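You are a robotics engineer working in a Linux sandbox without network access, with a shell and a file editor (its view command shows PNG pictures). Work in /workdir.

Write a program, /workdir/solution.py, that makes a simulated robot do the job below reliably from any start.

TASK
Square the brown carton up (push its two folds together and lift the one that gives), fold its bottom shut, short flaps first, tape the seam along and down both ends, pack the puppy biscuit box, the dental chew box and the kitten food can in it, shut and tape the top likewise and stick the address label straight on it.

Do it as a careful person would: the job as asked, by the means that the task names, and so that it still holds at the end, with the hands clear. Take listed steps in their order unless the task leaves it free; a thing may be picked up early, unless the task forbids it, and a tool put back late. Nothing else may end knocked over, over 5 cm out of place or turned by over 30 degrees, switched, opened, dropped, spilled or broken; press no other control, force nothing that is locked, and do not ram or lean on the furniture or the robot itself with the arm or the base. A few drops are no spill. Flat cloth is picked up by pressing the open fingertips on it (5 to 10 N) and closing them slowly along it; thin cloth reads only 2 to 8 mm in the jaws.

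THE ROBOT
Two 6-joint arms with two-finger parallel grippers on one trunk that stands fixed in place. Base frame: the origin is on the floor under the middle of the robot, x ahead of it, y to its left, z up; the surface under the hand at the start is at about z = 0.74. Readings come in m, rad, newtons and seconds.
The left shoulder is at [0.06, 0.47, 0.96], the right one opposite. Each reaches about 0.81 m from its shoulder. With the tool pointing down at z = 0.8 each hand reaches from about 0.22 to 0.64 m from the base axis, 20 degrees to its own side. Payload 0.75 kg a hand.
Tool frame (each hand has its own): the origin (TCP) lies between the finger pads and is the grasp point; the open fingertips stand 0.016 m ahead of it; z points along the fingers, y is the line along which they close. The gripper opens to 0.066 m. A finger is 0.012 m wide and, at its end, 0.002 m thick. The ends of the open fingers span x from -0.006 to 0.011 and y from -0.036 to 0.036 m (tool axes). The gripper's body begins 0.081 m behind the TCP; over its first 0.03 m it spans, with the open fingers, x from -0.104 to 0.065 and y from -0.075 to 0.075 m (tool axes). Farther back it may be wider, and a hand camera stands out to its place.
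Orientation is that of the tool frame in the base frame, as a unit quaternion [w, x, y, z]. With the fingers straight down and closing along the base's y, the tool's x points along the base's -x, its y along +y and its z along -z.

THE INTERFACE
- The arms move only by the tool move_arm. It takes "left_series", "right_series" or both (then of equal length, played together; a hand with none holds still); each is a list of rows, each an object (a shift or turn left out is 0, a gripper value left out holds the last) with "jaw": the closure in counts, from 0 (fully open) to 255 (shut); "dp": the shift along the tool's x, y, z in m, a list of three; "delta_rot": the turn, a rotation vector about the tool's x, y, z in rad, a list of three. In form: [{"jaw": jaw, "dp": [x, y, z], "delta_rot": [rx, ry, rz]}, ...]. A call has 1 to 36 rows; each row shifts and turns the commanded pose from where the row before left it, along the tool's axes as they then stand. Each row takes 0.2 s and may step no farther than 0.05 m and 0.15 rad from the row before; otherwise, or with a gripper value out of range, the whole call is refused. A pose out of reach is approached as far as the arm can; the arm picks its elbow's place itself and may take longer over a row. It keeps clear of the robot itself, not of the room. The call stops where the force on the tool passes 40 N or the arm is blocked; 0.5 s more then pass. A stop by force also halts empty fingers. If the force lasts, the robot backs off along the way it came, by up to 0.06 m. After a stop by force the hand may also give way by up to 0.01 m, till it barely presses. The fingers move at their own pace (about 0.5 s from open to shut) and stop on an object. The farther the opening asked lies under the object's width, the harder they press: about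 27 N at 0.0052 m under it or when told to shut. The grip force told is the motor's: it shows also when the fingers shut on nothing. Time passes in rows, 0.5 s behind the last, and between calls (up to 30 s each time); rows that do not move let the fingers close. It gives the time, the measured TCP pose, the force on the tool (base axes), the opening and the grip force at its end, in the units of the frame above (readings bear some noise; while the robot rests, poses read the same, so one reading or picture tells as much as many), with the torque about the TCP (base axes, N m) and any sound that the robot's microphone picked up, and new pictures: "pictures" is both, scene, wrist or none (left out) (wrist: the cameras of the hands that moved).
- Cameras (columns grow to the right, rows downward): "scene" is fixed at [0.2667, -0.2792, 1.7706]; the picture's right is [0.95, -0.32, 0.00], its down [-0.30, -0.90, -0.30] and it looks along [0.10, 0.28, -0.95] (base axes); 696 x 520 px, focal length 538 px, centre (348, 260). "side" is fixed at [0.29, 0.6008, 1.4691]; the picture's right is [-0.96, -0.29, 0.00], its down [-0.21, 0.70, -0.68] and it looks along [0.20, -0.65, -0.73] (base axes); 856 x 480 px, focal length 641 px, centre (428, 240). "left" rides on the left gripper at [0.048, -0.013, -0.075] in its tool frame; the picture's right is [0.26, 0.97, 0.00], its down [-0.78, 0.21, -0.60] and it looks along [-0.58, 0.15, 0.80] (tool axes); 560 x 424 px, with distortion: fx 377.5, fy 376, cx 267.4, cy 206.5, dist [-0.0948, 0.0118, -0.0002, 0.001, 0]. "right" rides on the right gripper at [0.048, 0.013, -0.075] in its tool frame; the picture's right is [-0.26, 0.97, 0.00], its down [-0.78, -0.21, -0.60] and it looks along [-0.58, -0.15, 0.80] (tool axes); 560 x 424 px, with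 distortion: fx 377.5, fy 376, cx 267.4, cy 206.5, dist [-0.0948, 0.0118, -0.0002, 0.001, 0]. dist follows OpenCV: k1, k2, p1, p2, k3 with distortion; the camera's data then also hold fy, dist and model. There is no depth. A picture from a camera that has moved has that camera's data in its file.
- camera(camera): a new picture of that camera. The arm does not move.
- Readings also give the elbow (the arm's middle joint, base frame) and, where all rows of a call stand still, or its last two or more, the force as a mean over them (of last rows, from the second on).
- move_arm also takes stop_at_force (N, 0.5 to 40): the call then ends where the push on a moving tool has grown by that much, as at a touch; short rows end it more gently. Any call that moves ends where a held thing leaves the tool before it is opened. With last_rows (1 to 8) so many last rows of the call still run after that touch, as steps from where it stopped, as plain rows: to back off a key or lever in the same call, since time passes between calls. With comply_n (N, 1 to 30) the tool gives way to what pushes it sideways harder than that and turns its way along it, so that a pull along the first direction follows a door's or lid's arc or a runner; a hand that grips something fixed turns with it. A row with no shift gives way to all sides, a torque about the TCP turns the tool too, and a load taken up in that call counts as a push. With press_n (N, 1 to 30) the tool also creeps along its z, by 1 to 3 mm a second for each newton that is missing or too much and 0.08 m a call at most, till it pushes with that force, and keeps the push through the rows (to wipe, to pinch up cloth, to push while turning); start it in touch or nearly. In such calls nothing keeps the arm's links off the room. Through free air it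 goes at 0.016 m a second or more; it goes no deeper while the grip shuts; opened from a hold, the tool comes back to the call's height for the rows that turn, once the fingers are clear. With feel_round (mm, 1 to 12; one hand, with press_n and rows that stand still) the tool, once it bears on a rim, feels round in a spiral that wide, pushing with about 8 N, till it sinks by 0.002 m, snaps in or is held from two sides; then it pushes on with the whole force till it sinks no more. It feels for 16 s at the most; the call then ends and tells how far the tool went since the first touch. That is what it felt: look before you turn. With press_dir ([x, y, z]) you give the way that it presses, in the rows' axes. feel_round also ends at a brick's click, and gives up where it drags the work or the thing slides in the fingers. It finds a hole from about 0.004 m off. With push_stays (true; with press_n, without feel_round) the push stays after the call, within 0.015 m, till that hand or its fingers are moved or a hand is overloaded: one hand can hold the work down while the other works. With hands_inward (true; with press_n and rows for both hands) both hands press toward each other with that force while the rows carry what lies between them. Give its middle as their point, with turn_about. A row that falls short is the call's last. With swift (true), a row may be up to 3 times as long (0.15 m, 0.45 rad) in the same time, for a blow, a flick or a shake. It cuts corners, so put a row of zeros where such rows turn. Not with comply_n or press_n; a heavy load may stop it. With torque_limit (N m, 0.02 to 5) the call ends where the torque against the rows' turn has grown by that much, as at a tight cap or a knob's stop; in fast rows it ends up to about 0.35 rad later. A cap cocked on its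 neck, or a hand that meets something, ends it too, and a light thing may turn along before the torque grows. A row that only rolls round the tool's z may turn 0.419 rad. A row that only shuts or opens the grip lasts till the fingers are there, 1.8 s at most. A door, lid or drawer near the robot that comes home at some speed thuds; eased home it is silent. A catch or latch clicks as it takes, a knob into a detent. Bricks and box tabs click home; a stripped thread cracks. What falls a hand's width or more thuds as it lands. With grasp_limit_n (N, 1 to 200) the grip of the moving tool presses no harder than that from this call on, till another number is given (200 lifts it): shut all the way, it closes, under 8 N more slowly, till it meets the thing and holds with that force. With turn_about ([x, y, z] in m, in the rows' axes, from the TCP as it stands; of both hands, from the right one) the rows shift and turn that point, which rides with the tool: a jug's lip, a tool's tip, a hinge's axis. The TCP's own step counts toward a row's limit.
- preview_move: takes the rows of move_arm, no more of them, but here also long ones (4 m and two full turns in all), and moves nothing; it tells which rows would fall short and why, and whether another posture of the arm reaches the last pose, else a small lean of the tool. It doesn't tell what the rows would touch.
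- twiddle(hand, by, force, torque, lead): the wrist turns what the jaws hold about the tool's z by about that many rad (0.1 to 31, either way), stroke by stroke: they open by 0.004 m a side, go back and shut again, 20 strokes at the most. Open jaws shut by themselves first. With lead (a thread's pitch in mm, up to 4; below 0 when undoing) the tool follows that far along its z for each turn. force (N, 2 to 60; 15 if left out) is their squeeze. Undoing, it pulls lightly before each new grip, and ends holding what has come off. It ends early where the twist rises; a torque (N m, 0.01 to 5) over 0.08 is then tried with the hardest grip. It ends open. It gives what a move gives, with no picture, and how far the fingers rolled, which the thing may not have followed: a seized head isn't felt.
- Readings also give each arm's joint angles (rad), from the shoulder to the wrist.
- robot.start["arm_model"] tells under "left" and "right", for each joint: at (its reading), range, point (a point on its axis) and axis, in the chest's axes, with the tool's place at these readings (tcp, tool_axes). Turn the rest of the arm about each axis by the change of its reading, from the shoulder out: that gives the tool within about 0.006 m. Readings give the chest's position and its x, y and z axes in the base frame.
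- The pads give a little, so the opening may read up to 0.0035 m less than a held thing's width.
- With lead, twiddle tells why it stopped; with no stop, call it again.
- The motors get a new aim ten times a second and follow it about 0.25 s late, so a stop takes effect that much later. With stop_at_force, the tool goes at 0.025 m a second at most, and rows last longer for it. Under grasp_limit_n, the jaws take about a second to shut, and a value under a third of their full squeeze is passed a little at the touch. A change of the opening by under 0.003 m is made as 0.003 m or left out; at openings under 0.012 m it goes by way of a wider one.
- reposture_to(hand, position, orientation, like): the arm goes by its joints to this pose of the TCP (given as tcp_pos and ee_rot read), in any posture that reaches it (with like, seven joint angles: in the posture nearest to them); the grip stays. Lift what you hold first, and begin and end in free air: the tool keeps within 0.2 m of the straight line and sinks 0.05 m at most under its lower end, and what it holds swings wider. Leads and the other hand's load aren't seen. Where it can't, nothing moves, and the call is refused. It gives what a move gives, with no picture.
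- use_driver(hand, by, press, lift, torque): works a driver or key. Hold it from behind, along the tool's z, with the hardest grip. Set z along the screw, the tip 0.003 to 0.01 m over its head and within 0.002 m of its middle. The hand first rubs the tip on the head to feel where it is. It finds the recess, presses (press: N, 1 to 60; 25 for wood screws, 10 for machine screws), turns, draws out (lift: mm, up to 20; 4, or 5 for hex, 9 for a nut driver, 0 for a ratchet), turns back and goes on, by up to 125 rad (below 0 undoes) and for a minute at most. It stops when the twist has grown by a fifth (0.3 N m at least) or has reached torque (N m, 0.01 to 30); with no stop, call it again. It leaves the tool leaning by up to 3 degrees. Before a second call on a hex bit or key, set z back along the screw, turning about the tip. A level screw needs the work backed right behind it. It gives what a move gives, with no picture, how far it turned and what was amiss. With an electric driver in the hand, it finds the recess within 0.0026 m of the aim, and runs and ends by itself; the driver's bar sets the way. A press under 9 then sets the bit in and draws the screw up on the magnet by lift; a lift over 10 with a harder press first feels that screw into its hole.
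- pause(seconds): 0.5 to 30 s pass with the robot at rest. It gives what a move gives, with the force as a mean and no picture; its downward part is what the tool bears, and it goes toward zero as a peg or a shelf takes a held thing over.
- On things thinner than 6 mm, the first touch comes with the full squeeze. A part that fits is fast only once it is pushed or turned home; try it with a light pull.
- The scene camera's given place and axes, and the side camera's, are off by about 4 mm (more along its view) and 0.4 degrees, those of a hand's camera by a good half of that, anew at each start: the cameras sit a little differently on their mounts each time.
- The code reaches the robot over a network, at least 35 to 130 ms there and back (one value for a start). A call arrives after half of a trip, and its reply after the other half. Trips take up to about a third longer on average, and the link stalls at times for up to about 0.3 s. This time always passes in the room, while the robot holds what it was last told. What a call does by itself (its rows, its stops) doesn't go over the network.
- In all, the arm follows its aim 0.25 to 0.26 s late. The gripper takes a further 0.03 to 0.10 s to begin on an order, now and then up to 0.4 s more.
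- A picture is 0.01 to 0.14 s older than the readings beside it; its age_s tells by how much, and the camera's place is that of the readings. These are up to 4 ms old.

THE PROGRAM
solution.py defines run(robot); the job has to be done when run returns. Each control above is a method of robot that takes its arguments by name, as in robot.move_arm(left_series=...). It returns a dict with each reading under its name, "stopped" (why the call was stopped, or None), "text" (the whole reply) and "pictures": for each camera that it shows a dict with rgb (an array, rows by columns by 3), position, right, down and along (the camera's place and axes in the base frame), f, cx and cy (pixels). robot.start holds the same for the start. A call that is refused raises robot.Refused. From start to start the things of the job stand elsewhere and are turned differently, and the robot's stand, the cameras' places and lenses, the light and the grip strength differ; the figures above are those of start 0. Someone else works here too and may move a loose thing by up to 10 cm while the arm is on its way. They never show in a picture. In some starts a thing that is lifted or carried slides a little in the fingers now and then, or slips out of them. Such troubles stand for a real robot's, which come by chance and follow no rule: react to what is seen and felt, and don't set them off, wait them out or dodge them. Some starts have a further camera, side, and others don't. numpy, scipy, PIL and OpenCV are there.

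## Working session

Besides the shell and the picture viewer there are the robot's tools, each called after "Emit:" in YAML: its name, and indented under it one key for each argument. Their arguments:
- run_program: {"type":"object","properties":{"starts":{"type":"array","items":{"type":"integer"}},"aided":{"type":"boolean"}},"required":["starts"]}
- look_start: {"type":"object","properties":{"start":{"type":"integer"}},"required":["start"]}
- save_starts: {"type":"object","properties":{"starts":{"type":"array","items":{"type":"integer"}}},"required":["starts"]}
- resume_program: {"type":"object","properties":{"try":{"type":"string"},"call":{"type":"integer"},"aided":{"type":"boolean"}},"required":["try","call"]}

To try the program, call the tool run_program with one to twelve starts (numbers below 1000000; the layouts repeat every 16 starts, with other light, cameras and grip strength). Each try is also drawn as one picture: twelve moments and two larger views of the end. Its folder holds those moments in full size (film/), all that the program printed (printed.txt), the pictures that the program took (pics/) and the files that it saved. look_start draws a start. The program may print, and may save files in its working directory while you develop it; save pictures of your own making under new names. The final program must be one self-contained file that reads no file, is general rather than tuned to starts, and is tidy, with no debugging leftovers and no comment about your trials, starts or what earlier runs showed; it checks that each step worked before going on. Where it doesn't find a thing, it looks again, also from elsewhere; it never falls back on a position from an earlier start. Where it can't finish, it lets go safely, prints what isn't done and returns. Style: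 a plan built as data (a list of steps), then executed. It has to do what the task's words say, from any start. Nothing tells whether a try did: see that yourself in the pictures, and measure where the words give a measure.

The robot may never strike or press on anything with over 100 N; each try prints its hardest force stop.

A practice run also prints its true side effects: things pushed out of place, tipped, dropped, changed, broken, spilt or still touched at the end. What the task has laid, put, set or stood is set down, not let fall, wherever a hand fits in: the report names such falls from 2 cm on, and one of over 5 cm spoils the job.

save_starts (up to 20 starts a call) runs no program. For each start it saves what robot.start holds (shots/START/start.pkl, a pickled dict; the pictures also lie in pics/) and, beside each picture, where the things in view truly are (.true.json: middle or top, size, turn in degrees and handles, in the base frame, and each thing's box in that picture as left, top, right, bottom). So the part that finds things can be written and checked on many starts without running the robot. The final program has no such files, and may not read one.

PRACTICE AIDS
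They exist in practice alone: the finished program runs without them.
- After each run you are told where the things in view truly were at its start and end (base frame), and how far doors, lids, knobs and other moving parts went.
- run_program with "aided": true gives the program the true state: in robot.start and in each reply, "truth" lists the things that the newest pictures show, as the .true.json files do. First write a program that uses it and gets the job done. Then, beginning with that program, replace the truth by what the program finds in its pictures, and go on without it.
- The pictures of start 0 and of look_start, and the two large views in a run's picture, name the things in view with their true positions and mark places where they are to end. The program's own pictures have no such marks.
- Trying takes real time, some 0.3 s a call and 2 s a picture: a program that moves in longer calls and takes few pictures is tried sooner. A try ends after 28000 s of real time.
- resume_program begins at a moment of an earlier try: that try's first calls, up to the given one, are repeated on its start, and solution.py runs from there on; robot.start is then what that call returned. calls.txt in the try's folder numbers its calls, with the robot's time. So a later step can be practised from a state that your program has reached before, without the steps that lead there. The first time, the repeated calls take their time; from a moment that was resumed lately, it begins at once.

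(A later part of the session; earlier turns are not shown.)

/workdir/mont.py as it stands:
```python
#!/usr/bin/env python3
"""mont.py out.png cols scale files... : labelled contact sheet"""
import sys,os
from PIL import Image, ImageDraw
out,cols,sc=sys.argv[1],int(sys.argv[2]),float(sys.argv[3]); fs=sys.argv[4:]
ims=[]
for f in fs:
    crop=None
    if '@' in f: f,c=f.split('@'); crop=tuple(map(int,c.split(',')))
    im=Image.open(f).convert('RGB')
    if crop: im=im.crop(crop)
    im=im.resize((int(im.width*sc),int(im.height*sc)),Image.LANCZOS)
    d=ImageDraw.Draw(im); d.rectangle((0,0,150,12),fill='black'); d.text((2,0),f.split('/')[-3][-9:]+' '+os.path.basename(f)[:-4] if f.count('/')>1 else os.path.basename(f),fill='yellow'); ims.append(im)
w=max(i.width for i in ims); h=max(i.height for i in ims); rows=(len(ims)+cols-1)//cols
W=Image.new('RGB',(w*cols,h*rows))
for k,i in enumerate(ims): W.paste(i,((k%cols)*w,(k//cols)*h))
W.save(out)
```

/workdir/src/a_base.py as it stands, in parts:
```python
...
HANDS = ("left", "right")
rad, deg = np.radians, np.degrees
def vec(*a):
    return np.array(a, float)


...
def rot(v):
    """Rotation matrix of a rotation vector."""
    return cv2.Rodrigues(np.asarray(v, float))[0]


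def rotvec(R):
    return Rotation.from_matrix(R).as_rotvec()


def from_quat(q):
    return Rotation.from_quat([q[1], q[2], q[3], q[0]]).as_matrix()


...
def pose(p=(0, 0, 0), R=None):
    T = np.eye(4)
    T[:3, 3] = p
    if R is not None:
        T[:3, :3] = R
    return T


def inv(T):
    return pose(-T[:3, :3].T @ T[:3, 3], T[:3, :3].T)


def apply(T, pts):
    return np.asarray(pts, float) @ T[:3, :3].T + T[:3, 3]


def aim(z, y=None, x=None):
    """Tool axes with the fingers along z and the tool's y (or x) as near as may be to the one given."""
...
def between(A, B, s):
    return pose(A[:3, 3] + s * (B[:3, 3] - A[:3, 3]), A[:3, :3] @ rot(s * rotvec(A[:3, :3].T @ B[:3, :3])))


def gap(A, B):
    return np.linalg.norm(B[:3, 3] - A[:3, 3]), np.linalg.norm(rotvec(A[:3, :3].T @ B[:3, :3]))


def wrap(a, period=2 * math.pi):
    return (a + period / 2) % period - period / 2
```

View /workdir/v/m.png

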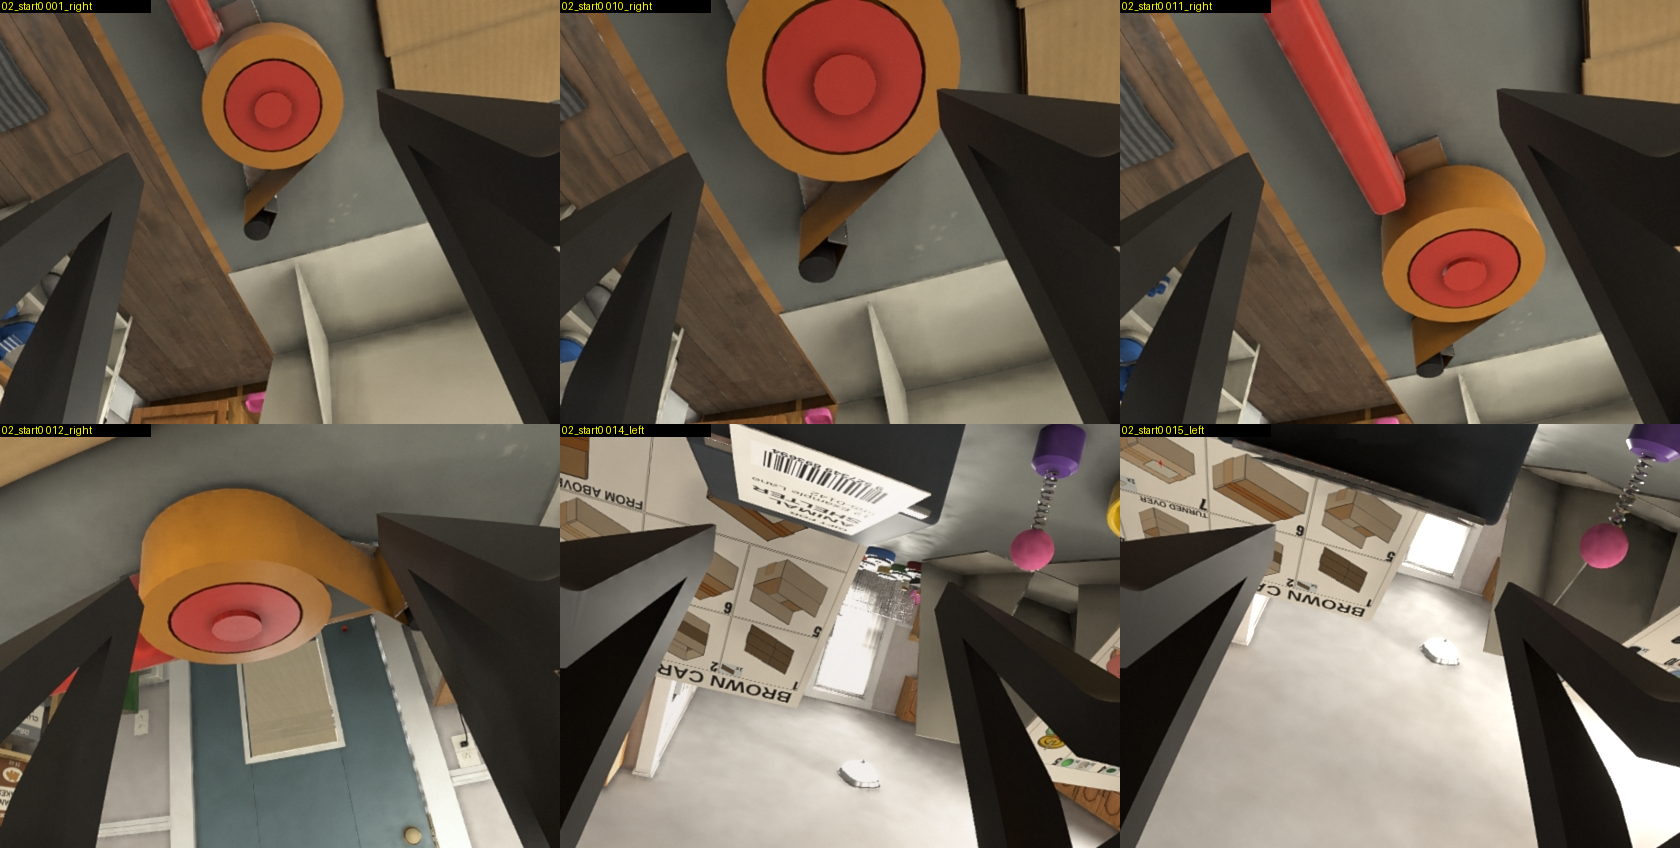

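View /workdir/runs/002_start0/film.png

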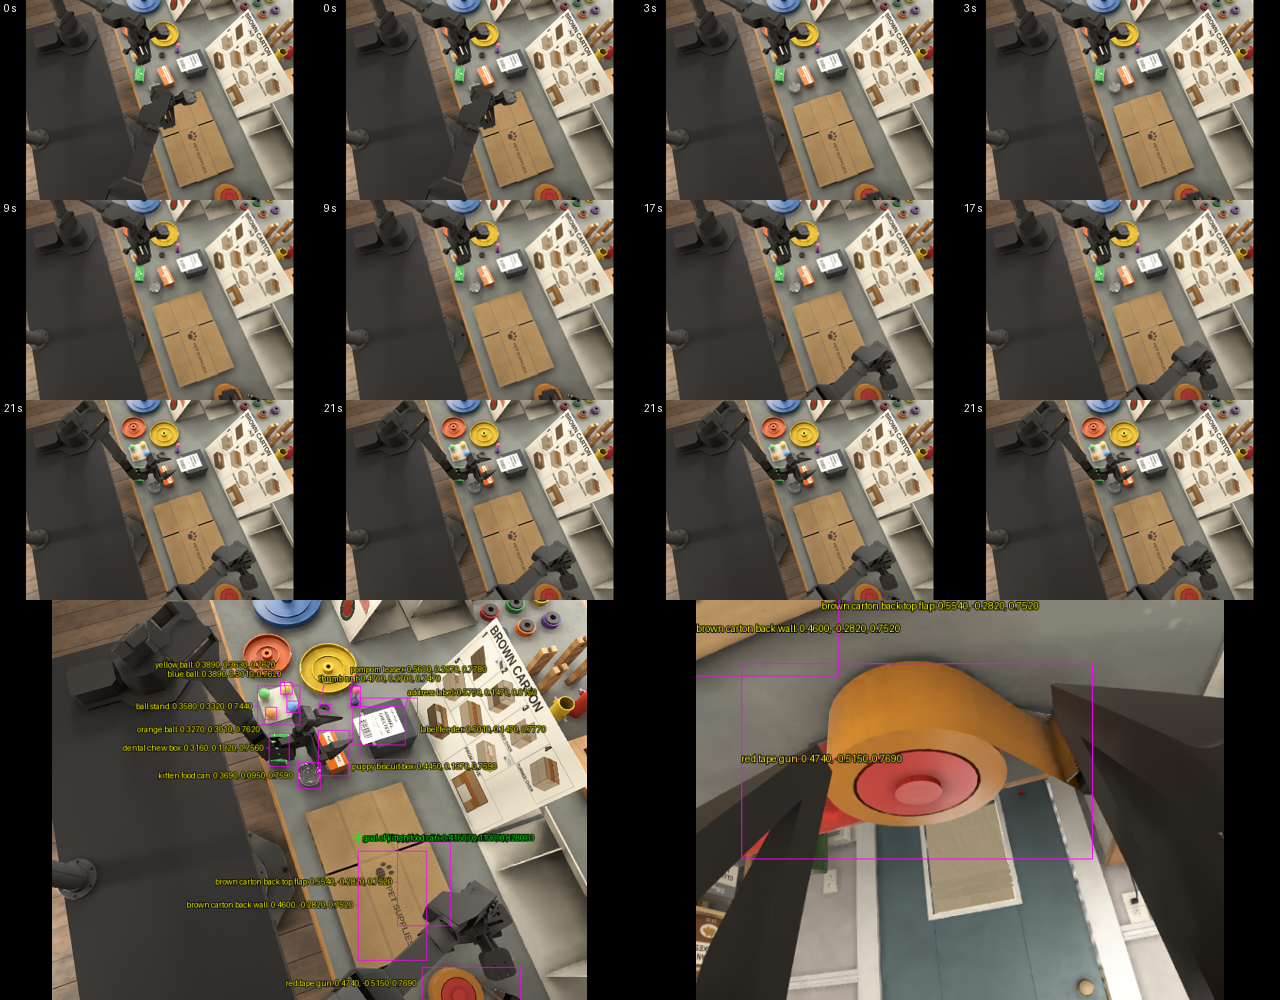

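```bash
cd /workdir; cat > src/b_cam.py <<'EOF'


class View:
    """A picture with its camera: T is the camera's pose (right, down, along) in the base frame."""

    def __init__(self, data):
        self.rgb = np.asarray(data["rgb"], np.uint8) if "rgb" in data else None
        u, _, vt = np.linalg.svd(np.column_stack([data["right"], data["down"], data["along"]]))
        self.T = pose(data["position"], u @ vt)
        self.f = vec(data["f"], data.get("fy", data["f"]))
        self.c = vec(data["cx"], data["cy"])
        self.dist = np.asarray(data.get("dist", np.zeros(5)), float)

    def project(self, pts, T=None):
        T = self.T if T is None else T
        q = (np.asarray(pts, float) - T[:3, 3]) @ T[:3, :3]
        n = q[..., :2] / np.maximum(q[..., 2:], 1e-3)
        r2 = np.minimum((n * n).sum(-1, keepdims=True), 2.0)
        return n * (1 + self.dist[0] * r2 + self.dist[1] * r2 * r2) * self.f + self.c

    def rays(self, px, T=None):
        T = self.T if T is None else T
        d = (np.asarray(px, float) - self.c) / self.f
        n = d
        for _ in range(6):
            r2 = (n * n).sum(-1, keepdims=True)
            n = d / (1 + self.dist[0] * r2 + self.dist[1] * r2 * r2)
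        return np.concatenate([n, np.ones(n.shape[:-1] + (1,))], -1) @ T[:3, :3].T

    def on_level(self, px, z, T=None):
        T = self.T if T is None else T
        d = self.rays(px, T)
        return T[:3, 3] + d * ((z - T[2, 3]) / d[..., 2:])
EOF
cat > exp/camerr.py <<'EOF'
import json,pickle,itertools
exec(open('/workdir/src/a_base.py').read()+open('/workdir/src/b_cam.py').read())
np.set_printoptions(suppress=True,precision=2)
for s in range(16):
    st=pickle.load(open(f'/workdir/shots/{s}/start.pkl','rb'))
    for c in ['scene','side','left']:
        v=View(st['pictures'][c]); th=json.load(open(f'/workdir/shots/{s}/pics/000_{c}.true.json'))['things']
        H,W=v.rgb.shape[:2]; obs=[]
        for t in th:
            if 'box' in t and 'size' in t and len(t['size'])==3 and 'carton' not in t['name']:
                C=np.array(list(itertools.product([-.5,.5],repeat=3)))*t['size']
                obs.append((apply(pose(t['centre'],rot(Z*rad(t['yaw']))),C),np.array(t['box'],float)))
        def res(x):
            T=pose(v.T[:3,3]+x[:3],rot(x[3:])@v.T[:3,:3]); r=[]
            for C,b in obs:
                p=v.project(C,T); m=np.r_[p.min(0),p.max(0)]
                ok=(b>0)&(b<[W-1,H-1,W-1,H-1]); r+=list((m-b)[ok])
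            return np.r_[r,x[:3]/0.02,x[3:]/0.2]
        f=least_squares(res,np.zeros(6),loss='soft_l1')
        out=f'{s} {c} n={len(obs)} dp {f.x[:3]*1000} drot {deg(f.x[3:])} rms {np.sqrt(np.mean(f.fun**2)):.2f}'
        if c=='left':
            tcp=np.array(st['left_tcp_pos']); out+=f" tcp err {1000*(f.x[:3]+(rot(f.x[3:])-np.eye(3))@(tcp-v.T[:3,3]))}"
        if c=='left' or s<3: print(out)
EOF
python3 exp/camerr.py
```

```text
0 scene n=6 dp [ 1.14 -2.98  5.23] drot [ 0.17 -0.09 -0.19] rms 2.41
0 side n=7 dp [ 15.99 -14.38  21.9 ] drot [ 1.42  1.25 -0.77] rms 3.11
0 left n=7 dp [ 17.09 -11.69  21.11] drot [1.21 5.39 3.03] rms 4.93 tcp err [ 9.03 -7.78 17.38]
1 scene n=6 dp [-2.69 -6.9  -5.15] drot [ 0.11 -0.02 -0.13] rms 1.82
1 side n=6 dp [15.47 -3.78 24.11] drot [ 1.05  0.96 -0.69] rms 4.15
1 left n=6 dp [ 16.17 -12.35   8.04] drot [ 2.25  0.18 -0.63] rms 4.95 tcp err [16.1  -9.94  8.47]
2 scene n=8 dp [ 5.24 22.79 32.18] drot [-0.91  0.9  -0.43] rms 2.96
2 side n=8 dp [-7.96 25.72 20.31] drot [-0.47  0.54  0.12] rms 3.04
2 left n=9 dp [11.66  2.62 13.42] drot [-1.33  4.81  0.78] rms 8.84 tcp err [5.   1.42 9.49]
3 left n=11 dp [ 7.31 10.16  5.52] drot [-2.97  2.29  0.34] rms 6.87 tcp err [4.2  6.48 3.07]
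4 left n=9 dp [22.73  8.14 18.84] drot [-0.26  2.24 -4.4 ] rms 8.59 tcp err [20.65  4.28 17.  ]
5 left n=11 dp [23.83 25.41 19.86] drot [-1.58  3.09 -2.9 ] rms 13.21 tcp err [20.25 21.05 17.16]
6 left n=4 dp [ 5.02 -7.42 -2.49] drot [ 2.01 -3.18 -1.57] rms 0.77 tcp err [ 9.49 -6.21  0.78]
7 left n=10 dp [35.99 21.56 18.59] drot [-2.01  7.35  1.59] rms 5.69 tcp err [25.6  19.94 12.87]
8 left n=6 dp [17.7  -1.57 25.14] drot [-2.1   5.82  4.76] rms 5.10 tcp err [ 8.72 -0.88 20.33]
9 left n=11 dp [16.88 -7.55 12.17] drot [2.77 1.22 0.4 ] rms 5.35 tcp err [15.16 -3.57 11.97]
10 left n=6 dp [21.74 -3.41 24.7 ] drot [ 0.18  5.38 -0.32] rms 5.08 tcp err [14.57 -3.4  20.69]
11 left n=10 dp [ 15.46 -14.84   8.72] drot [-2.04  3.9   2.26] rms 9.03 tcp err [  9.71 -15.87   5.31]
12 left n=5 dp [12.14 -0.64 10.16] drot [-3.19  5.11  1.46] rms 4.28 tcp err [ 4.91 -3.85  5.61]
13 left n=11 dp [-1.22 -3.35  2.32] drot [ 1.51 -1.11  0.5 ] rms 7.37 tcp err [ 0.09 -0.97  3.63]
14 left n=9 dp [11.61  1.73 13.06] drot [-1.7   2.82  2.13] rms 7.64 tcp err [ 7.38  1.14 10.47]
15 left n=10 dp [15.65  9.08 17.01] drot [ 1.94  3.   -1.36] rms 4.70 tcp err [12.02 10.58 15.13]
```

```bash
cd /workdir; cat > src/c_arm.py <<'EOF'


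SHOULDER = {"left": vec(0.06, 0.47, 0.96), "right": vec(0.06, -0.47, 0.96)}
MIRROR = {"left": vec(-1, 1, 1, -1, 1, -1), "right": np.ones(6)}
UPPER, UPPER_BEND, FORE, HAND = 0.3059, 0.1974, 0.3, 0.1998
LIMITS = np.array([[-3.05, 3.05], [-1.81, 1.22], [0.035, 3.1], [-3.05, 3.05], [-1.83, 2.19], [-3.05, 3.05]])


def rz(a):
    c, s = math.cos(a), math.sin(a)
    return np.array([[c, -s, 0], [s, c, 0], [0, 0, 1.0]])


def ry(a):
    c, s = math.cos(a), math.sin(a)
    return np.array([[c, 0, s], [0, 1.0, 0], [-s, 0, c]])


def rx(a):
    c, s = math.cos(a), math.sin(a)
    return np.array([[1.0, 0, 0], [0, c, -s], [0, s, c]])


def forward(hand, q):
    """Tool pose, elbow and wrist for six joint angles (counted as on the right arm)."""
    elbow = SHOULDER[hand] + UPPER * (rz(q[0]) @ ry(q[1] + UPPER_BEND))[:, 2]
    R = rz(q[0]) @ ry(q[1] + q[2])
    wrist = elbow + FORE * R[:, 2]
    R = R @ rz(q[3]) @ ry(q[4]) @ rz(q[5])
    return pose(wrist + HAND * R[:, 2], R), elbow, wrist


def postures(hand, T):
    """The elbow-up joint angles that give a tool pose: none, or one for each way of bending the wrist."""
    w = T[:3, 3] - HAND * T[:3, 2] - SHOULDER[hand]
    d = np.linalg.norm(w)
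    if not 0.1 < d < UPPER + FORE - 0.001:
        return []
    q0 = math.atan2(w[1], w[0])
    lean = math.atan2(math.hypot(w[0], w[1]), w[2]) - math.acos((UPPER ** 2 + d * d - FORE ** 2) / (2 * UPPER * d))
    q1 = lean - UPPER_BEND
    q2 = math.acos((d * d - UPPER ** 2 - FORE ** 2) / (2 * UPPER * FORE)) + UPPER_BEND
    M = (rz(q0) @ ry(q1 + q2)).T @ T[:3, :3]
    a, b, c = math.atan2(M[1, 2], M[0, 2]), math.acos(np.clip(M[2, 2], -1, 1)), math.atan2(M[2, 1], -M[2, 0])
    return [vec(q0, q1, q2, a, b, c), vec(q0, q1, q2, wrap(a + math.pi), -b, wrap(c + math.pi))]


def slack(q):
    """How far the joints are from their nearest limit."""
    return float(min((q - LIMITS[:, 0]).min(), (LIMITS[:, 1] - q).min()))
EOF
cat > exp/xlib.py <<'EOF'

np.set_printoptions(suppress=True, precision=3, linewidth=200)
class Bot:
    def __init__(s, robot, cmd=None):
        s.robot=robot; s.r=robot.start; s.cmd={h:s.at(h) for h in HANDS}; s.n=0
        if cmd: s.cmd.update(cmd)
    def at(s,h): return pose(s.r[h+'_tcp_pos'], from_quat(s.r[h+'_ee_rot']))
    def q(s,h): return np.array(s.r[h+'_joint angles'])[[0,1,3,4,5,6]]*MIRROR[h]
    def go(s, left=None, right=None, v=0.03, w=0.1, jl=None, jr=None, tag='', quiet=False, **k):
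        P={h:([p] if isinstance(p,np.ndarray) else list(p)) for h,p in (('left',left),('right',right)) if p is not None}
        J={'left':jl,'right':jr}
        for h in HANDS:
            if J[h] is not None and h not in P: P[h]=[s.cmd[h]]
        m=max(len(p) for p in P.values())
        for h in P: P[h]=[s.cmd[h]]+P[h]+[P[h][-1]]*(m-len(P[h]))
        seq={h:[s.cmd[h]] for h in P}
        for i in range(m):
            n=max(1,max(int(np.ceil(max(gap(P[h][i],P[h][i+1])[0]/v,gap(P[h][i],P[h][i+1])[1]/w)-1e-6)) for h in P))
            for h in P: seq[h]+=[between(P[h][i],P[h][i+1],j/n) for j in range(1,n+1)]
        N=len(next(iter(seq.values())))-1
        for h in P:
            for T in seq[h][1:]:
                if not postures(h,T): print('   !! out of reach',h,T[:3,3]); break
        pics=k.pop('pictures',None)
        for a in range(0,N,36):
            args=dict(k); b=min(a+36,N)
            for h in P:
                rows=[]
                for i in range(a,b):
                    D=inv(seq[h][i])@seq[h][i+1]; row={'dp':D[:3,3].tolist(),'delta_rot':rotvec(D[:3,:3]).tolist()}
                    if J[h] is not None: row['jaw']=int(J[h])
                    rows.append(row)
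                args[h+'_series']=rows
            if pics and b==N: args['pictures']=pics
            s.r=s.robot.move_arm(**args); s.n+=1
            for h in P: s.cmd[h]=seq[h][b]
            if s.r['stopped']:
                print('   STOP',s.r['stopped'])
                for h in P: s.cmd[h]=s.at(h)
                break
        if not quiet: s.tell(tag,P)
        return s.r
    def tell(s,tag,hs=HANDS):
        print(f"[{s.n}] {tag} t={s.r['time']}", s.carton())
        for h in hs:
            M=s.at(h); T=s.cmd[h]
            print(f"      {h[0]} p{M[:3,3]} e{np.round(1000*(M[:3,3]-T[:3,3]))} r{np.round(deg(rotvec(M[:3,:3]@T[:3,:3].T)),1)} F{s.r[h+'_wrist_force']} w{s.r[h+'_width']} q{np.round(s.q(h),2)}")
    def truth(s): return {t['name']:t for t in s.r.get('truth',[])}
    def carton(s):
        T=s.truth(); o=''
        if 'brown carton' in T: c=T['brown carton']; o=f"C{c['centre']} yaw{c['yaw']} tilt{c['tilt']} "
        for n,t in sorted(T.items()):
            if n.startswith('brown carton') and 'now' in t: o+=''.join(w[0] for w in n.split()[2:])+f"={t['now']:.0f} "
        return o
    def cam(s,c):
        s.n+=1; return s.robot.camera(camera=c)
    def pause(s,t,tag='pause'):
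        s.r=s.robot.pause(seconds=t); s.n+=1; s.tell(tag,())
    def jgo(s,h,T,flip=False,tag='',**k):
        "joint-space move played as rows"
        q0=s.q(h); c=postures(h,s.cmd[h])
        if c: q0=min(c,key=lambda q:np.abs(q-q0).sum())
        q1=min([q for q in postures(h,T) if slack(q)>0],key=lambda q:np.abs(q-q0).sum())
        n=int(np.abs(q1-q0).max()/0.1)+1
        return s.go(**{h:[forward(h,q0+(q1-q0)*i/n)[0] for i in range(1,n)]+[T]},v=0.049,w=0.149,tag=tag,**k)
TIP=0.016
def tip(p,R): return pose(np.asarray(p,float)-TIP*R[:,2],R)
def up(T,*d): return pose(T[:3,3]+vec(*d),T[:3,:3])
DOWN=aim(-Z,y=Y)
EOF
cat > mk.sh <<'EOF'
#!/bin/sh
cd /workdir; cat src/a_base.py src/b_cam.py src/c_arm.py exp/xlib.py exp/$1.py > solution.py; python3 -m py_compile solution.py
EOF
chmod +x mk.sh
cat > exp/e2.py <<'EOF'
def run(robot):
    b=Bot(robot)
    for h in HANDS: print(gap(forward(h,b.q(h))[0],b.at(h)), postures(h,b.at(h)), b.q(h))
    RL=aim([0,-math.sin(rad(25)),-math.cos(rad(25))],y=X)   # big block up/right or left?
    RL=aim([0,-math.sin(rad(25)),-math.cos(rad(25))],y=Y)
    RR=aim([0,math.sin(rad(20)),-math.cos(rad(20))],y=Y)
    b.go(left=tip([0.46,0.03,0.83],RL),right=tip([0.46,-0.425,0.83],RR),jl=255,jr=255,pictures='both',tag='above')
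    b.go(left=tip([0.46,0.03,0.76],RL),right=tip([0.46,-0.425,0.76],RR),v=0.02,tag='low')
    for h in HANDS:
        b.go(**{h:up(b.cmd[h],0,0,-0.04)},v=0.004,stop_at_force=5,tag='touch '+h)
        b.go(**{h:b.cmd[h]},tag='still')
    b.go(left=b.cmd['left'],right=b.cmd['right'],pictures='both')
    for i in range(6):
        b.go(left=up(b.cmd['left'],0,-0.005,0),right=up(b.cmd['right'],0,0.005,0),v=0.003,tag='push')
    b.go(left=b.cmd['left'],right=b.cmd['right'],pictures='both')
    b.cam('side')
EOF
./mk.sh e2
```

```text
(no output)
```

Emit:
run_program:
  starts: [0]
  aided: true

```text
start 0: the program ran to its end; ended at 19 s after 15 calls; force stops 0; side effects: wj carton left is still touched; picture: runs/003_start0/film.png
truly, at the start (base frame, m): brown carton middle [0.46, -0.113, 0.742], turned -90.0 degrees; puppy biscuit box middle [0.445, 0.137, 0.759], turned -86.0 degrees; brown carton inside top [0.415, -0.113, 0.828], turned -90.0 degrees; dental chew box middle [0.316, 0.192, 0.756], turned 68.0 degrees; kitten food can middle [0.369, 0.095, 0.759], turned -88.0 degrees; address label middle [0.575, 0.147, 0.815], turned -90.0 degrees; brown carton left bottom flap middle [0.37, -0.077, 0.749], turned to 0.0 degrees (shut 90.0, open 0.0); brown carton front bottom flap middle [0.366, -0.113, 0.742], turned to 0.0 degrees (shut 90.0, open 0.0); brown carton left wall middle [0.46, -0.077, 0.749], turned to 2.0 degrees (shut 90.0, open 0.0); orange ball middle [0.327, 0.301, 0.762], turned -90.0 degrees; brown carton back bottom flap middle [0.366, -0.282, 0.752], turned to 0.0 degrees (shut 90.0, open 0.0); blue ball middle [0.389, 0.301, 0.762], turned -90.0 degrees; brown carton back wall middle [0.46, -0.282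, 0.752], turned to 178.0 degrees (shut 90.0, open 0.0); brown carton left top flap middle [0.55, -0.077, 0.749], turned to 0.0 degrees (shut 90.0, open 0.0); brown carton front top flap middle [0.554, -0.113, 0.742], turned to 0.0 degrees (shut 90.0, open 0.0); thumb nut middle [0.47, 0.27, 0.747], turned -90.0 degrees
truly, at the end (base frame, m): brown carton middle [0.46, -0.119, 0.742], turned -90.0 degrees; puppy biscuit box middle [0.445, 0.137, 0.759], turned -86.0 degrees; brown carton inside top [0.415, -0.119, 0.828], turned -90.0 degrees; dental chew box middle [0.316, 0.192, 0.756], turned 68.0 degrees; kitten food can middle [0.369, 0.095, 0.759], turned -88.0 degrees; address label middle [0.575, 0.147, 0.815], turned -90.0 degrees; brown carton left wall middle [0.46, -0.083, 0.749], turned to 2.0 degrees (shut 90.0, open 0.0); brown carton back wall middle [0.46, -0.288, 0.752], turned to 178.0 degrees (shut 90.0, open 0.0); red tape gun middle [0.474, -0.517, 0.769], turned 4.0 degrees; brown carton left top flap middle [0.55, -0.083, 0.749], turned to 0.0 degrees (shut 90.0, open 0.0); brown carton left bottom flap middle [0.37, -0.084, 0.749], turned to 0.0 degrees (shut 90.0, open 0.0); brown carton back top flap middle [0.554, -0.288, 0.752], turned to 0.0 degrees (shut 90.0, open 0.0); brown carton back bottom flap middle [0.366, -0.289, 0.752], turned to 0.0 degrees (shut 90.0, open 0.0); brown carton front top flap middle [0.554, -0.118, 0.742], turned to 0.0 degrees (shut 90.0, open 0.0); brown carton front bottom flap middle [0.366, -0.119, 0.742], turned to 0.0 degrees (shut 90.0, open 0.0); label feeder middle [0.601, 0.147, 0.777], turned -90.0 degrees
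truly, parts that move: brown carton left bottom flap turns from 90 (shut) to 0 (open) degrees: 0 at the start, 0 to 0 on the way, 0 at the end; brown carton front bottom flap turns from 90 (shut) to 0 (open) degrees: 0 at the start, 0 to 0 on the way, 0 at the end; brown carton left wall turns from 90 (shut) to 0 (open) degrees: 2 at the start, 2 to 2 on the way, 2 at the end; brown carton back bottom flap turns from 90 (shut) to 0 (open) degrees: 0 at the start, 0 to 0 on the way, 0 at the end; brown carton back wall turns from 90 (shut) to 0 (open) degrees: 178 at the start, 178 to 178 on the way, 178 at the end; brown carton left top flap turns from 90 (shut) to 0 (open) degrees: 0 at the start, 0 to 0 on the way, 0 at the end; brown carton front top flap turns from 90 (shut) to 0 (open) degrees: 0 at the start, 0 to 0 on the way, 0 at the end; brown carton right wall turns from 90 (shut) to 0 (open) degrees: 2 at the start, 2 to 2 on the way, 2 at the end
0.46]
[8] push t=12.3 C[0.46, -0.113, 0.742] yaw-90.0 tilt0 bbf=0 btf=0 bw=178 fbf=0 ftf=0 lbf=0 ltf=0 lw=2 rw=2 
      l p[0.461 0.032 0.755] e[1. 2. 4.] r[ 0.1 -0.1  0.1] F[-2.8, 2.7, 1.1] w0.0 q[-0.72  0.94  1.17 -0.46  0.79 -0.44]
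      r p[ 0.46  -0.423  0.769] e[ 1. -5.  0.] r[-0.1  0.1 -0.3] F[0.1, -0.9, -1.0] w0.0 q[-0.06  0.55  1.89  0.53  0.8  -0.45]
[9] push t=13.3 C[0.46, -0.113, 0.742] yaw-90.0 tilt0 bbf=0 btf=0 bw=178 fbf=0 ftf=0 lbf=0 ltf=0 lw=2 rw=2 
      l p[0.461 0.028 0.755] e[2. 3. 3.] r[ 0.  -0.1  0.2] F[-3.2, 4.2, 0.9] w0.0 q[-0.73  0.95  1.15 -0.46  0.8  -0.45]
      r p[ 0.461 -0.417  0.77 ] e[ 1. -5.  0.] r[-0.2 -0.2 -0.3] F[0.4, -0.6, -0.9] w0.0 q[-0.05  0.55  1.89  0.53  0.8  -0.44]
[10] push t=14.3 C[0.46, -0.113, 0.742] yaw-90.0 tilt0 bbf=0 btf=0 bw=178 fbf=0 ftf=0 lbf=0 ltf=0 lw=2 rw=2 
      l p[0.46  0.022 0.756] e[1. 2. 4.] r[ 0.  -0.1  0.2] F[-3.6, 3.8, 1.7] w0.0 q[-0.74  0.96  1.13 -0.45  0.81 -0.46]
      r p[ 0.461 -0.412  0.769] e[ 1. -4.  0.] r[-0.2 -0.1 -0.2] F[1.0, -0.4, 0.0] w0.0 q[-0.04  0.55  1.89  0.53  0.79 -0.43]
[11] push t=15.4 C[0.46, -0.113, 0.742] yaw-90.0 tilt0 bbf=0 btf=0 bw=178 fbf=0 ftf=0 lbf=0 ltf=0 lw=2 rw=2 
      l p[0.461 0.016 0.755] e[1. 2. 3.] r[ 0.  -0.1  0.1] F[-3.7, 3.9, 0.4] w0.0 q[-0.74  0.97  1.09 -0.44  0.82 -0.48]
      r p[ 0.461 -0.408  0.77 ] e[ 1. -5.  0.] r[-0.2 -0.1 -0.2] F[1.2, -0.8, -0.6] w0.0 q[-0.03  0.55  1.89  0.53  0.79 -0.42]
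[12] push t=16.5 C[0.46, -0.114, 0.742] yaw-90.0 tilt0 bbf=0 btf=0 bw=178 fbf=0 ftf=0 lbf=0 ltf=0 lw=2 rw=2 
      l p[0.461 0.013 0.754] e[1. 3. 3.] r[ 0.1 -0.1  0.2] F[-4.2, 4.8, 0.5] w0.0 q[-0.75  0.98  1.08 -0.43  0.83 -0.5 ]
      r p[ 0.461 -0.403  0.77 ] e[ 2. -5.  0.] r[-0.2 -0.  -0.4] F[1.2, -0.5, -1.2] w0.0 q[-0.01  0.55  1.89  0.54  0.78 -0.41]
[13] push t=17.5 C[0.46, -0.119, 0.742] yaw-90.0 tilt0 bbf=0 btf=0 bw=178 fbf=0 ftf=0 lbf=0 ltf=0 lw=2 rw=2 
      l p[0.461 0.008 0.754] e[1. 3. 2.] r[ 0.1 -0.1  0.2] F[-3.7, 3.6, 0.8] w0.0 q[-0.76  1.    1.05 -0.43  0.84 -0.51]
      r p[ 0.462 -0.397  0.769] e[ 2. -4.  0.] r[-0.2 -0.2 -0.3] F[2.2, -0.1, -0.9] w0.0 q[ 0.    0.55  1.89  0.54  0.78 -0.4 ]
[14]  t=18.4 C[0.46, -0.119, 0.742] yaw-90.0 tilt0 bbf=0 btf=0 bw=178 fbf=0 ftf=0 lbf=0 ltf=0 lw=2 
      l p[0.461 0.008 0.754] e[2. 3. 2.] r[ 0.1 -0.1  0.2] F[-4.5, 3.6, 1.6] w0.0 q[-0.76  1.    1.05 -0.43  0.84 -0.51]
      r p[ 0.462 -0.397  0.769] e[ 2. -4.  0.] r[-0.2 -0.2 -0.3] F[0.3, -0.4, -0.8] w0.0 q[ 0.    0.55  1.89  0.54  0.78 -0.4 ]
```

```bash
cd /workdir; head -24 runs/003_start0/printed.txt | cut -c1-220; ls runs/003_start0/pics | grep png | tr '\n' ' '; P=runs/003_start0/pics; ./mont.py v/m.png 2 1 $(ls $P/0*_left.png | sed -n 3p) $(ls $P/0*_right.png | sed -n 3p) $(ls $P/0*_scene.png | tail -1) $(ls $P/0*_side.png | tail -1)
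```

```text
(np.float64(0.00047761527364930615), np.float64(0.002337235179445648)) [array([-0.898,  0.244,  1.341,  0.002,  1.578, -0.892]), array([-0.898,  0.244,  1.341, -3.14 , -1.578,  2.25 ])] [-0.897  0.246  1.34  -0.     1.57
(np.float64(0.0007936590861467035), np.float64(0.0027611316915736304)) [array([ 0.924,  0.364,  1.236, -0.   ,  1.561,  0.918]), array([ 0.924,  0.364,  1.236,  3.141, -1.561, -2.223])] [0.923 0.367 1.234 0.002 1.562 0.9
[1] above t=3.2 C[0.46, -0.113, 0.742] yaw-90.0 tilt0 bbf=0 btf=0 bw=178 fbf=0 lbf=0 ltf=0 lw=2 rw=2 
      l p[0.456 0.037 0.845] e[-4.  1.  1.] r[0.5 0.2 0.1] F[-3.9, 3.2, 0.3] w0.0 q[-0.72  0.76  1.19 -0.4   0.95 -0.53]
      r p[ 0.456 -0.425  0.845] e[-4.  5.  0.] r[ 0.9  0.4 -0.1] F[-2.6, 0.1, 0.0] w0.0 q[-0.07  0.37  1.87  0.44  0.98 -0.33]
[2] low t=4.7 C[0.46, -0.113, 0.742] yaw-90.0 tilt0 bbf=0 btf=0 bw=178 fbf=0 ftf=0 lbf=0 ltf=0 lw=2 rw=2 
      l p[0.46  0.033 0.78 ] e[ 0. -4.  6.] r[-0.3 -0.1  0.1] F[0.1, -1.1, 1.0] w0.0 q[-0.72  0.88  1.19 -0.45  0.82 -0.45]
      r p[ 0.462 -0.425  0.778] e[2. 5. 3.] r[ 1.1 -0.2 -0.2] F[0.9, -0.9, 0.1] w0.0 q[-0.07  0.53  1.89  0.52  0.82 -0.44]
   STOP stopped in row 9 (left hand): the force on the tool changed by as much as was asked; the commanded pose now lies on the row's line, as far along as the tool got
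[3] touch left t=7.0 C[0.46, -0.113, 0.742] yaw-90.0 tilt0 bbf=0 btf=0 bw=178 fbf=0 ftf=0 lbf=0 ltf=0 lw=2 rw=2 
      l p[0.459 0.035 0.752] e[0. 0. 0.] r[0. 0. 0.] F[-0.3, 0.8, 0.1] w0.0 q[-0.72  0.93  1.19 -0.47  0.78 -0.42]
[4] still t=7.9 C[0.46, -0.113, 0.742] yaw-90.0 tilt0 bbf=0 btf=0 bw=178 fbf=0 ftf=0 lbf=0 ltf=0 lw=2 rw=2 
      l p[0.459 0.035 0.752] e[0. 0. 0.] r[0.1 0.  0.1] F[-1.0, 0.7, 0.0] w0.0 q[-0.72  0.93  1.19 -0.47  0.78 -0.42]
   STOP stopped in row 5 (right hand): the force on the tool changed by as much as was asked; the commanded pose now lies on the row's line, as far along as the tool got
[5] touch right t=9.6 C[0.46, -0.113, 0.742] yaw-90.0 tilt0 bbf=0 btf=0 bw=178 fbf=0 ftf=0 lbf=0 ltf=0 lw=2 rw=2 
      r p[ 0.46  -0.423  0.769] e[0. 0. 0.] r[0. 0. 0.] F[-0.3, 0.4, -1.5] w0.0 q[-0.06  0.55  1.89  0.53  0.81 -0.46]
[6] still t=10.4 C[0.46, -0.113, 0.742] yaw-90.0 tilt0 bbf=0 btf=0 bw=178 fbf=0 ftf=0 lbf=0 ltf=0 lw=2 rw=2 
      r p[ 0.46  -0.423  0.769] e[ 0. -0.  0.] r[-0.1 -0.   0. ] F[-0.5, 1.3, -1.1] w0.0 q[-0.06  0.55  1.89  0.53  0.81 -0.46]
[7]  t=11.2 C[0.46, -0.113, 0.742] yaw-90.0 tilt0 bbf=0 btf=0 bw=178 fbf=0 ftf=0 lbf=0 ltf=0 lw=2 rw=2 
      l p[0.459 0.035 0.752] e[-0.  1.  0.] r[ 0.1 -0.  -0. ] F[-0.8, 0.8, 0.6] w0.0 q[-0.72  0.93  1.19 -0.47  0.78 -0.42]
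      r p[ 0.46  -0.423  0.769] e[ 0. -0.  0.] r[-0.1 -0.   0. ] F[0.0, -0.4, -1.1] w0.0 q[-0.06  0.55  1.89  0.53  0.81 -0.46]
[8] push t=12.3 C[0.46, -0.113, 0.742] yaw-90.0 tilt0 bbf=0 btf=0 bw=178 fbf=0 ftf=0 lbf=0 ltf=0 lw=2 rw=2 
      l p[0.461 0.032 0.755] e[1. 2. 4.] r[ 0.1 -0.1  0.1] F[-2.8, 2.7, 1.1] w0.0 q[-0.72  0.94  1.17 -0.46  0.79 -0.44]
      r p[ 0.46  -0.423  0.769] e[ 1. -5.  0.] r[-0.1  0.1 -0.3] F[0.1, -0.9, -1.0] w0.0 q[-0.06  0.55  1.89  0.53  0.8  -0.45]
000_left.png 000_right.png 000_scene.png 000_side.png 001_left.png 001_right.png 001_scene.png 008_left.png 008_right.png 008_scene.png 016_left.png 016_right.png 016_scene.png 017_side.png 
```

View /workdir/v/m.png

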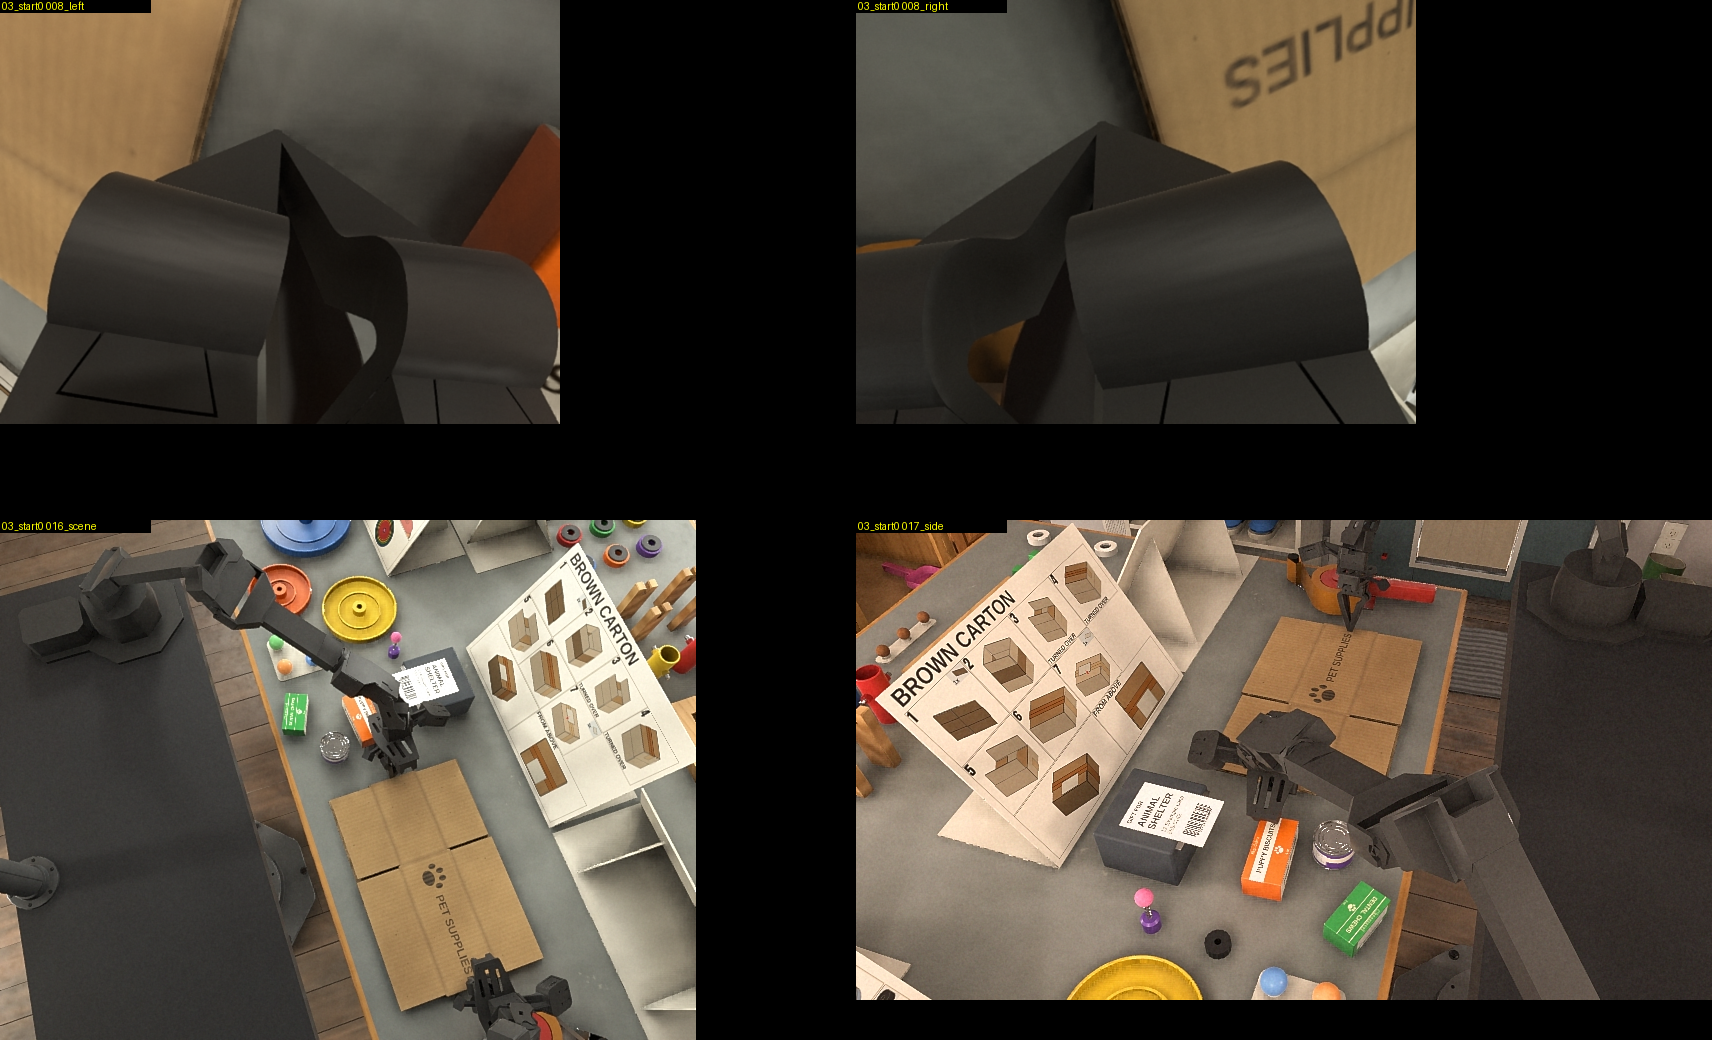

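```bash
cd /workdir; cat >> exp/xlib.py <<'EOF'
import builtins
_log=open('log.txt','w')
def print(*a,**k):
    builtins.print(*a,file=_log,**k); _log.flush()
def mount(h):
    s=1 if h=='left' else -1
    u,_,vt=np.linalg.svd(np.array([[0.2588*s,0.9659,0],[-0.776,0.208*s,-0.596],[-0.5757,0.1543*s,0.803]]).T)
    return pose([0.048,-0.013*s,-0.075],u@vt)
def look(h,eye,at,q0,n=24):
    "tool pose that puts the camera at eye, looking at `at` (a little above the picture's middle)"
    best=None
    for a in np.arange(n)*2*np.pi/n:
        R=aim(np.asarray(at,float)-eye,x=[0.01,1,0.02])@rz(a)
        T=pose(eye,R)@inv(mount(h))
        for q in postures(h,T):
            c=np.abs(q-q0).sum()+(100 if slack(q)<0.05 else 0)
            if best is None or c<best[0]: best=(c,T)
    return best[1]
EOF
python3 - <<'EOF'
s=open('/workdir/exp/xlib.py').read()
s=s.replace("""                for h in P: s.cmd[h]=s.at(h)
""","""                for h in P:
                    M=s.at(h); import re
                    m=re.search(r'row (\\d+)',s.r['stopped']); i=a+int(m.group(1)) if m else b
                    c=[between(seq[h][j],seq[h][j+1],f) for j in range(max(a,i-4),i) for f in np.linspace(0,1,11)]
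                    s.cmd[h]=min(c,key=lambda T:gap(T,M)[0]+0.1*gap(T,M)[1])
""")
open('/workdir/exp/xlib.py','w').write(s)
EOF
cat > exp/e3.py <<'EOF'
def run(robot):
    b=Bot(robot)
    print(inv(b.at('left'))@View(robot.start['pictures']['left']).T, mount('left'))
    G=pose([0.33,-0.15,0.95],DOWN)
    TL=look('left',vec(0.33,0.17,1.0),vec(0.33,-0.15,1.0),b.q('left'))
    b.jgo('left',TL)
    b.go(right=G); b.cam('left')
    b.go(right=G@pose(R=rz(np.pi/2)),w=0.14); b.cam('left')
    b.go(jr=255); b.cam('left')
    b.go(right=G,w=0.14,jr=0)
    R=rz(rad(5))@DOWN
    g=vec(0.382,-0.541,0.769)+0.03*vec(np.cos(rad(5)),np.sin(rad(5)),0)
    b.go(right=pose(g+[0,0,0.12],R)); b.cam('right')
    b.go(right=pose(g+[0,0,-0.006],R),v=0.02); b.cam('right')
    b.go(jr=255,tag='grip'); b.pause(1); b.tell('')
    b.go(right=up(b.cmd['right'],0,0,0.08),v=0.01,pictures='both'); b.pause(2); b.tell(''); print(b.truth().get('red tape gun'))
    b.cam('side')
    b.go(right=pose([0.3,-0.25,0.95],rz(rad(60))@R),v=0.02,pictures='both'); print(b.truth().get('red tape gun'))
    b.cam('left')
EOF
./mk.sh e3
```

```text
(no output)
```

Emit:
run_program:
  starts: [0]
  aided: true

```text
start 0: the program ran to its end; ended at 31 s after 19 calls; force stops 0; side effects: wj gun is still touched; picture: runs/004_start0/film.png
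truly, at the start (base frame, m): brown carton middle [0.46, -0.113, 0.742], turned -90.0 degrees; puppy biscuit box middle [0.445, 0.137, 0.759], turned -86.0 degrees; brown carton inside top [0.415, -0.113, 0.828], turned -90.0 degrees; dental chew box middle [0.316, 0.192, 0.756], turned 68.0 degrees; kitten food can middle [0.369, 0.095, 0.759], turned -88.0 degrees; address label middle [0.575, 0.147, 0.815], turned -90.0 degrees; brown carton left bottom flap middle [0.37, -0.077, 0.749], turned to 0.0 degrees (shut 90.0, open 0.0); brown carton front bottom flap middle [0.366, -0.113, 0.742], turned to 0.0 degrees (shut 90.0, open 0.0); brown carton left wall middle [0.46, -0.077, 0.749], turned to 2.0 degrees (shut 90.0, open 0.0); orange ball middle [0.327, 0.301, 0.762], turned -90.0 degrees; brown carton back bottom flap middle [0.366, -0.282, 0.752], turned to 0.0 degrees (shut 90.0, open 0.0); blue ball middle [0.389, 0.301, 0.762], turned -90.0 degrees; brown carton back wall middle [0.46, -0.282, 0.752], turned to 178.0 degrees (shut 90.0, open 0.0); brown carton left top flap middle [0.55, -0.077, 0.749], turned to 0.0 degrees (shut 90.0, open 0.0); brown carton front top flap middle [0.554, -0.113, 0.742], turned to 0.0 degrees (shut 90.0, open 0.0); thumb nut middle [0.47, 0.27, 0.747], turned -90.0 degrees
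truly, at the end (base frame, m): puppy biscuit box middle [0.445, 0.14, 0.759], turned -87.0 degrees; brown carton inside top [0.388, -0.034, 0.828], turned -88.0 degrees; dental chew box middle [0.316, 0.192, 0.756], turned 68.0 degrees; kitten food can middle [0.363, 0.11, 0.759], turned -87.0 degrees; address label middle [0.575, 0.147, 0.815], turned -90.0 degrees; red tape gun middle [0.303, -0.201, 0.899], turned 60.0 degrees; brown carton back bottom flap middle [0.343, -0.206, 0.752], turned to 0.0 degrees (shut 90.0, open 0.0); brown carton back wall middle [0.437, -0.203, 0.752], turned to 178.0 degrees (shut 90.0, open 0.0); brown carton left bottom flap middle [0.342, -0.001, 0.749], turned to 0.0 degrees (shut 90.0, open 0.0); brown carton left wall middle [0.432, 0.002, 0.749], turned to 2.0 degrees (shut 90.0, open 0.0); brown carton front bottom flap middle [0.339, -0.036, 0.742], turned to 0.0 degrees (shut 90.0, open 0.0); brown carton back top flap middle [0.531, -0.2, 0.752], turned to 0.1 degrees (shut 90.0, open 0.0); orange ball middle [0.327, 0.301, 0.762], turned -90.0 degrees; brown carton left top flap middle [0.521, 0.004, 0.749], turned to 0.0 degrees (shut 90.0, open 0.0); blue ball middle [0.389, 0.301, 0.762], turned -90.0 degrees; brown carton front top flap middle [0.526, -0.031, 0.742], turned to -0.0 degrees (shut 90.0, open 0.0)
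truly, parts that move: brown carton left bottom flap turns from 90 (shut) to 0 (open) degrees: 0 at the start, 0 to 0 on the way, 0 at the end; brown carton front bottom flap turns from 90 (shut) to 0 (open) degrees: 0 at the start, 0 to 0 on the way, 0 at the end; brown carton left wall turns from 90 (shut) to 0 (open) degrees: 2 at the start, 2 to 2 on the way, 2 at the end; brown carton back bottom flap turns from 90 (shut) to 0 (open) degrees: 0 at the start, 0 to 0 on the way, 0 at the end; brown carton back wall turns from 90 (shut) to 0 (open) degrees: 178 at the start, 178 to 178 on the way, 178 at the end; brown carton left top flap turns from 90 (shut) to 0 (open) degrees: 0 at the start, 0 to 0 on the way, 0 at the end; brown carton front top flap turns from 90 (shut) to 0 (open) degrees: 0 at the start, 0 to 0 on the way, -0 at the end; brown carton back top flap turns from 90 (shut) to 0 (open) degrees: 0 at the start, 0 to 0.1 on the way, 0.1 at the end
```

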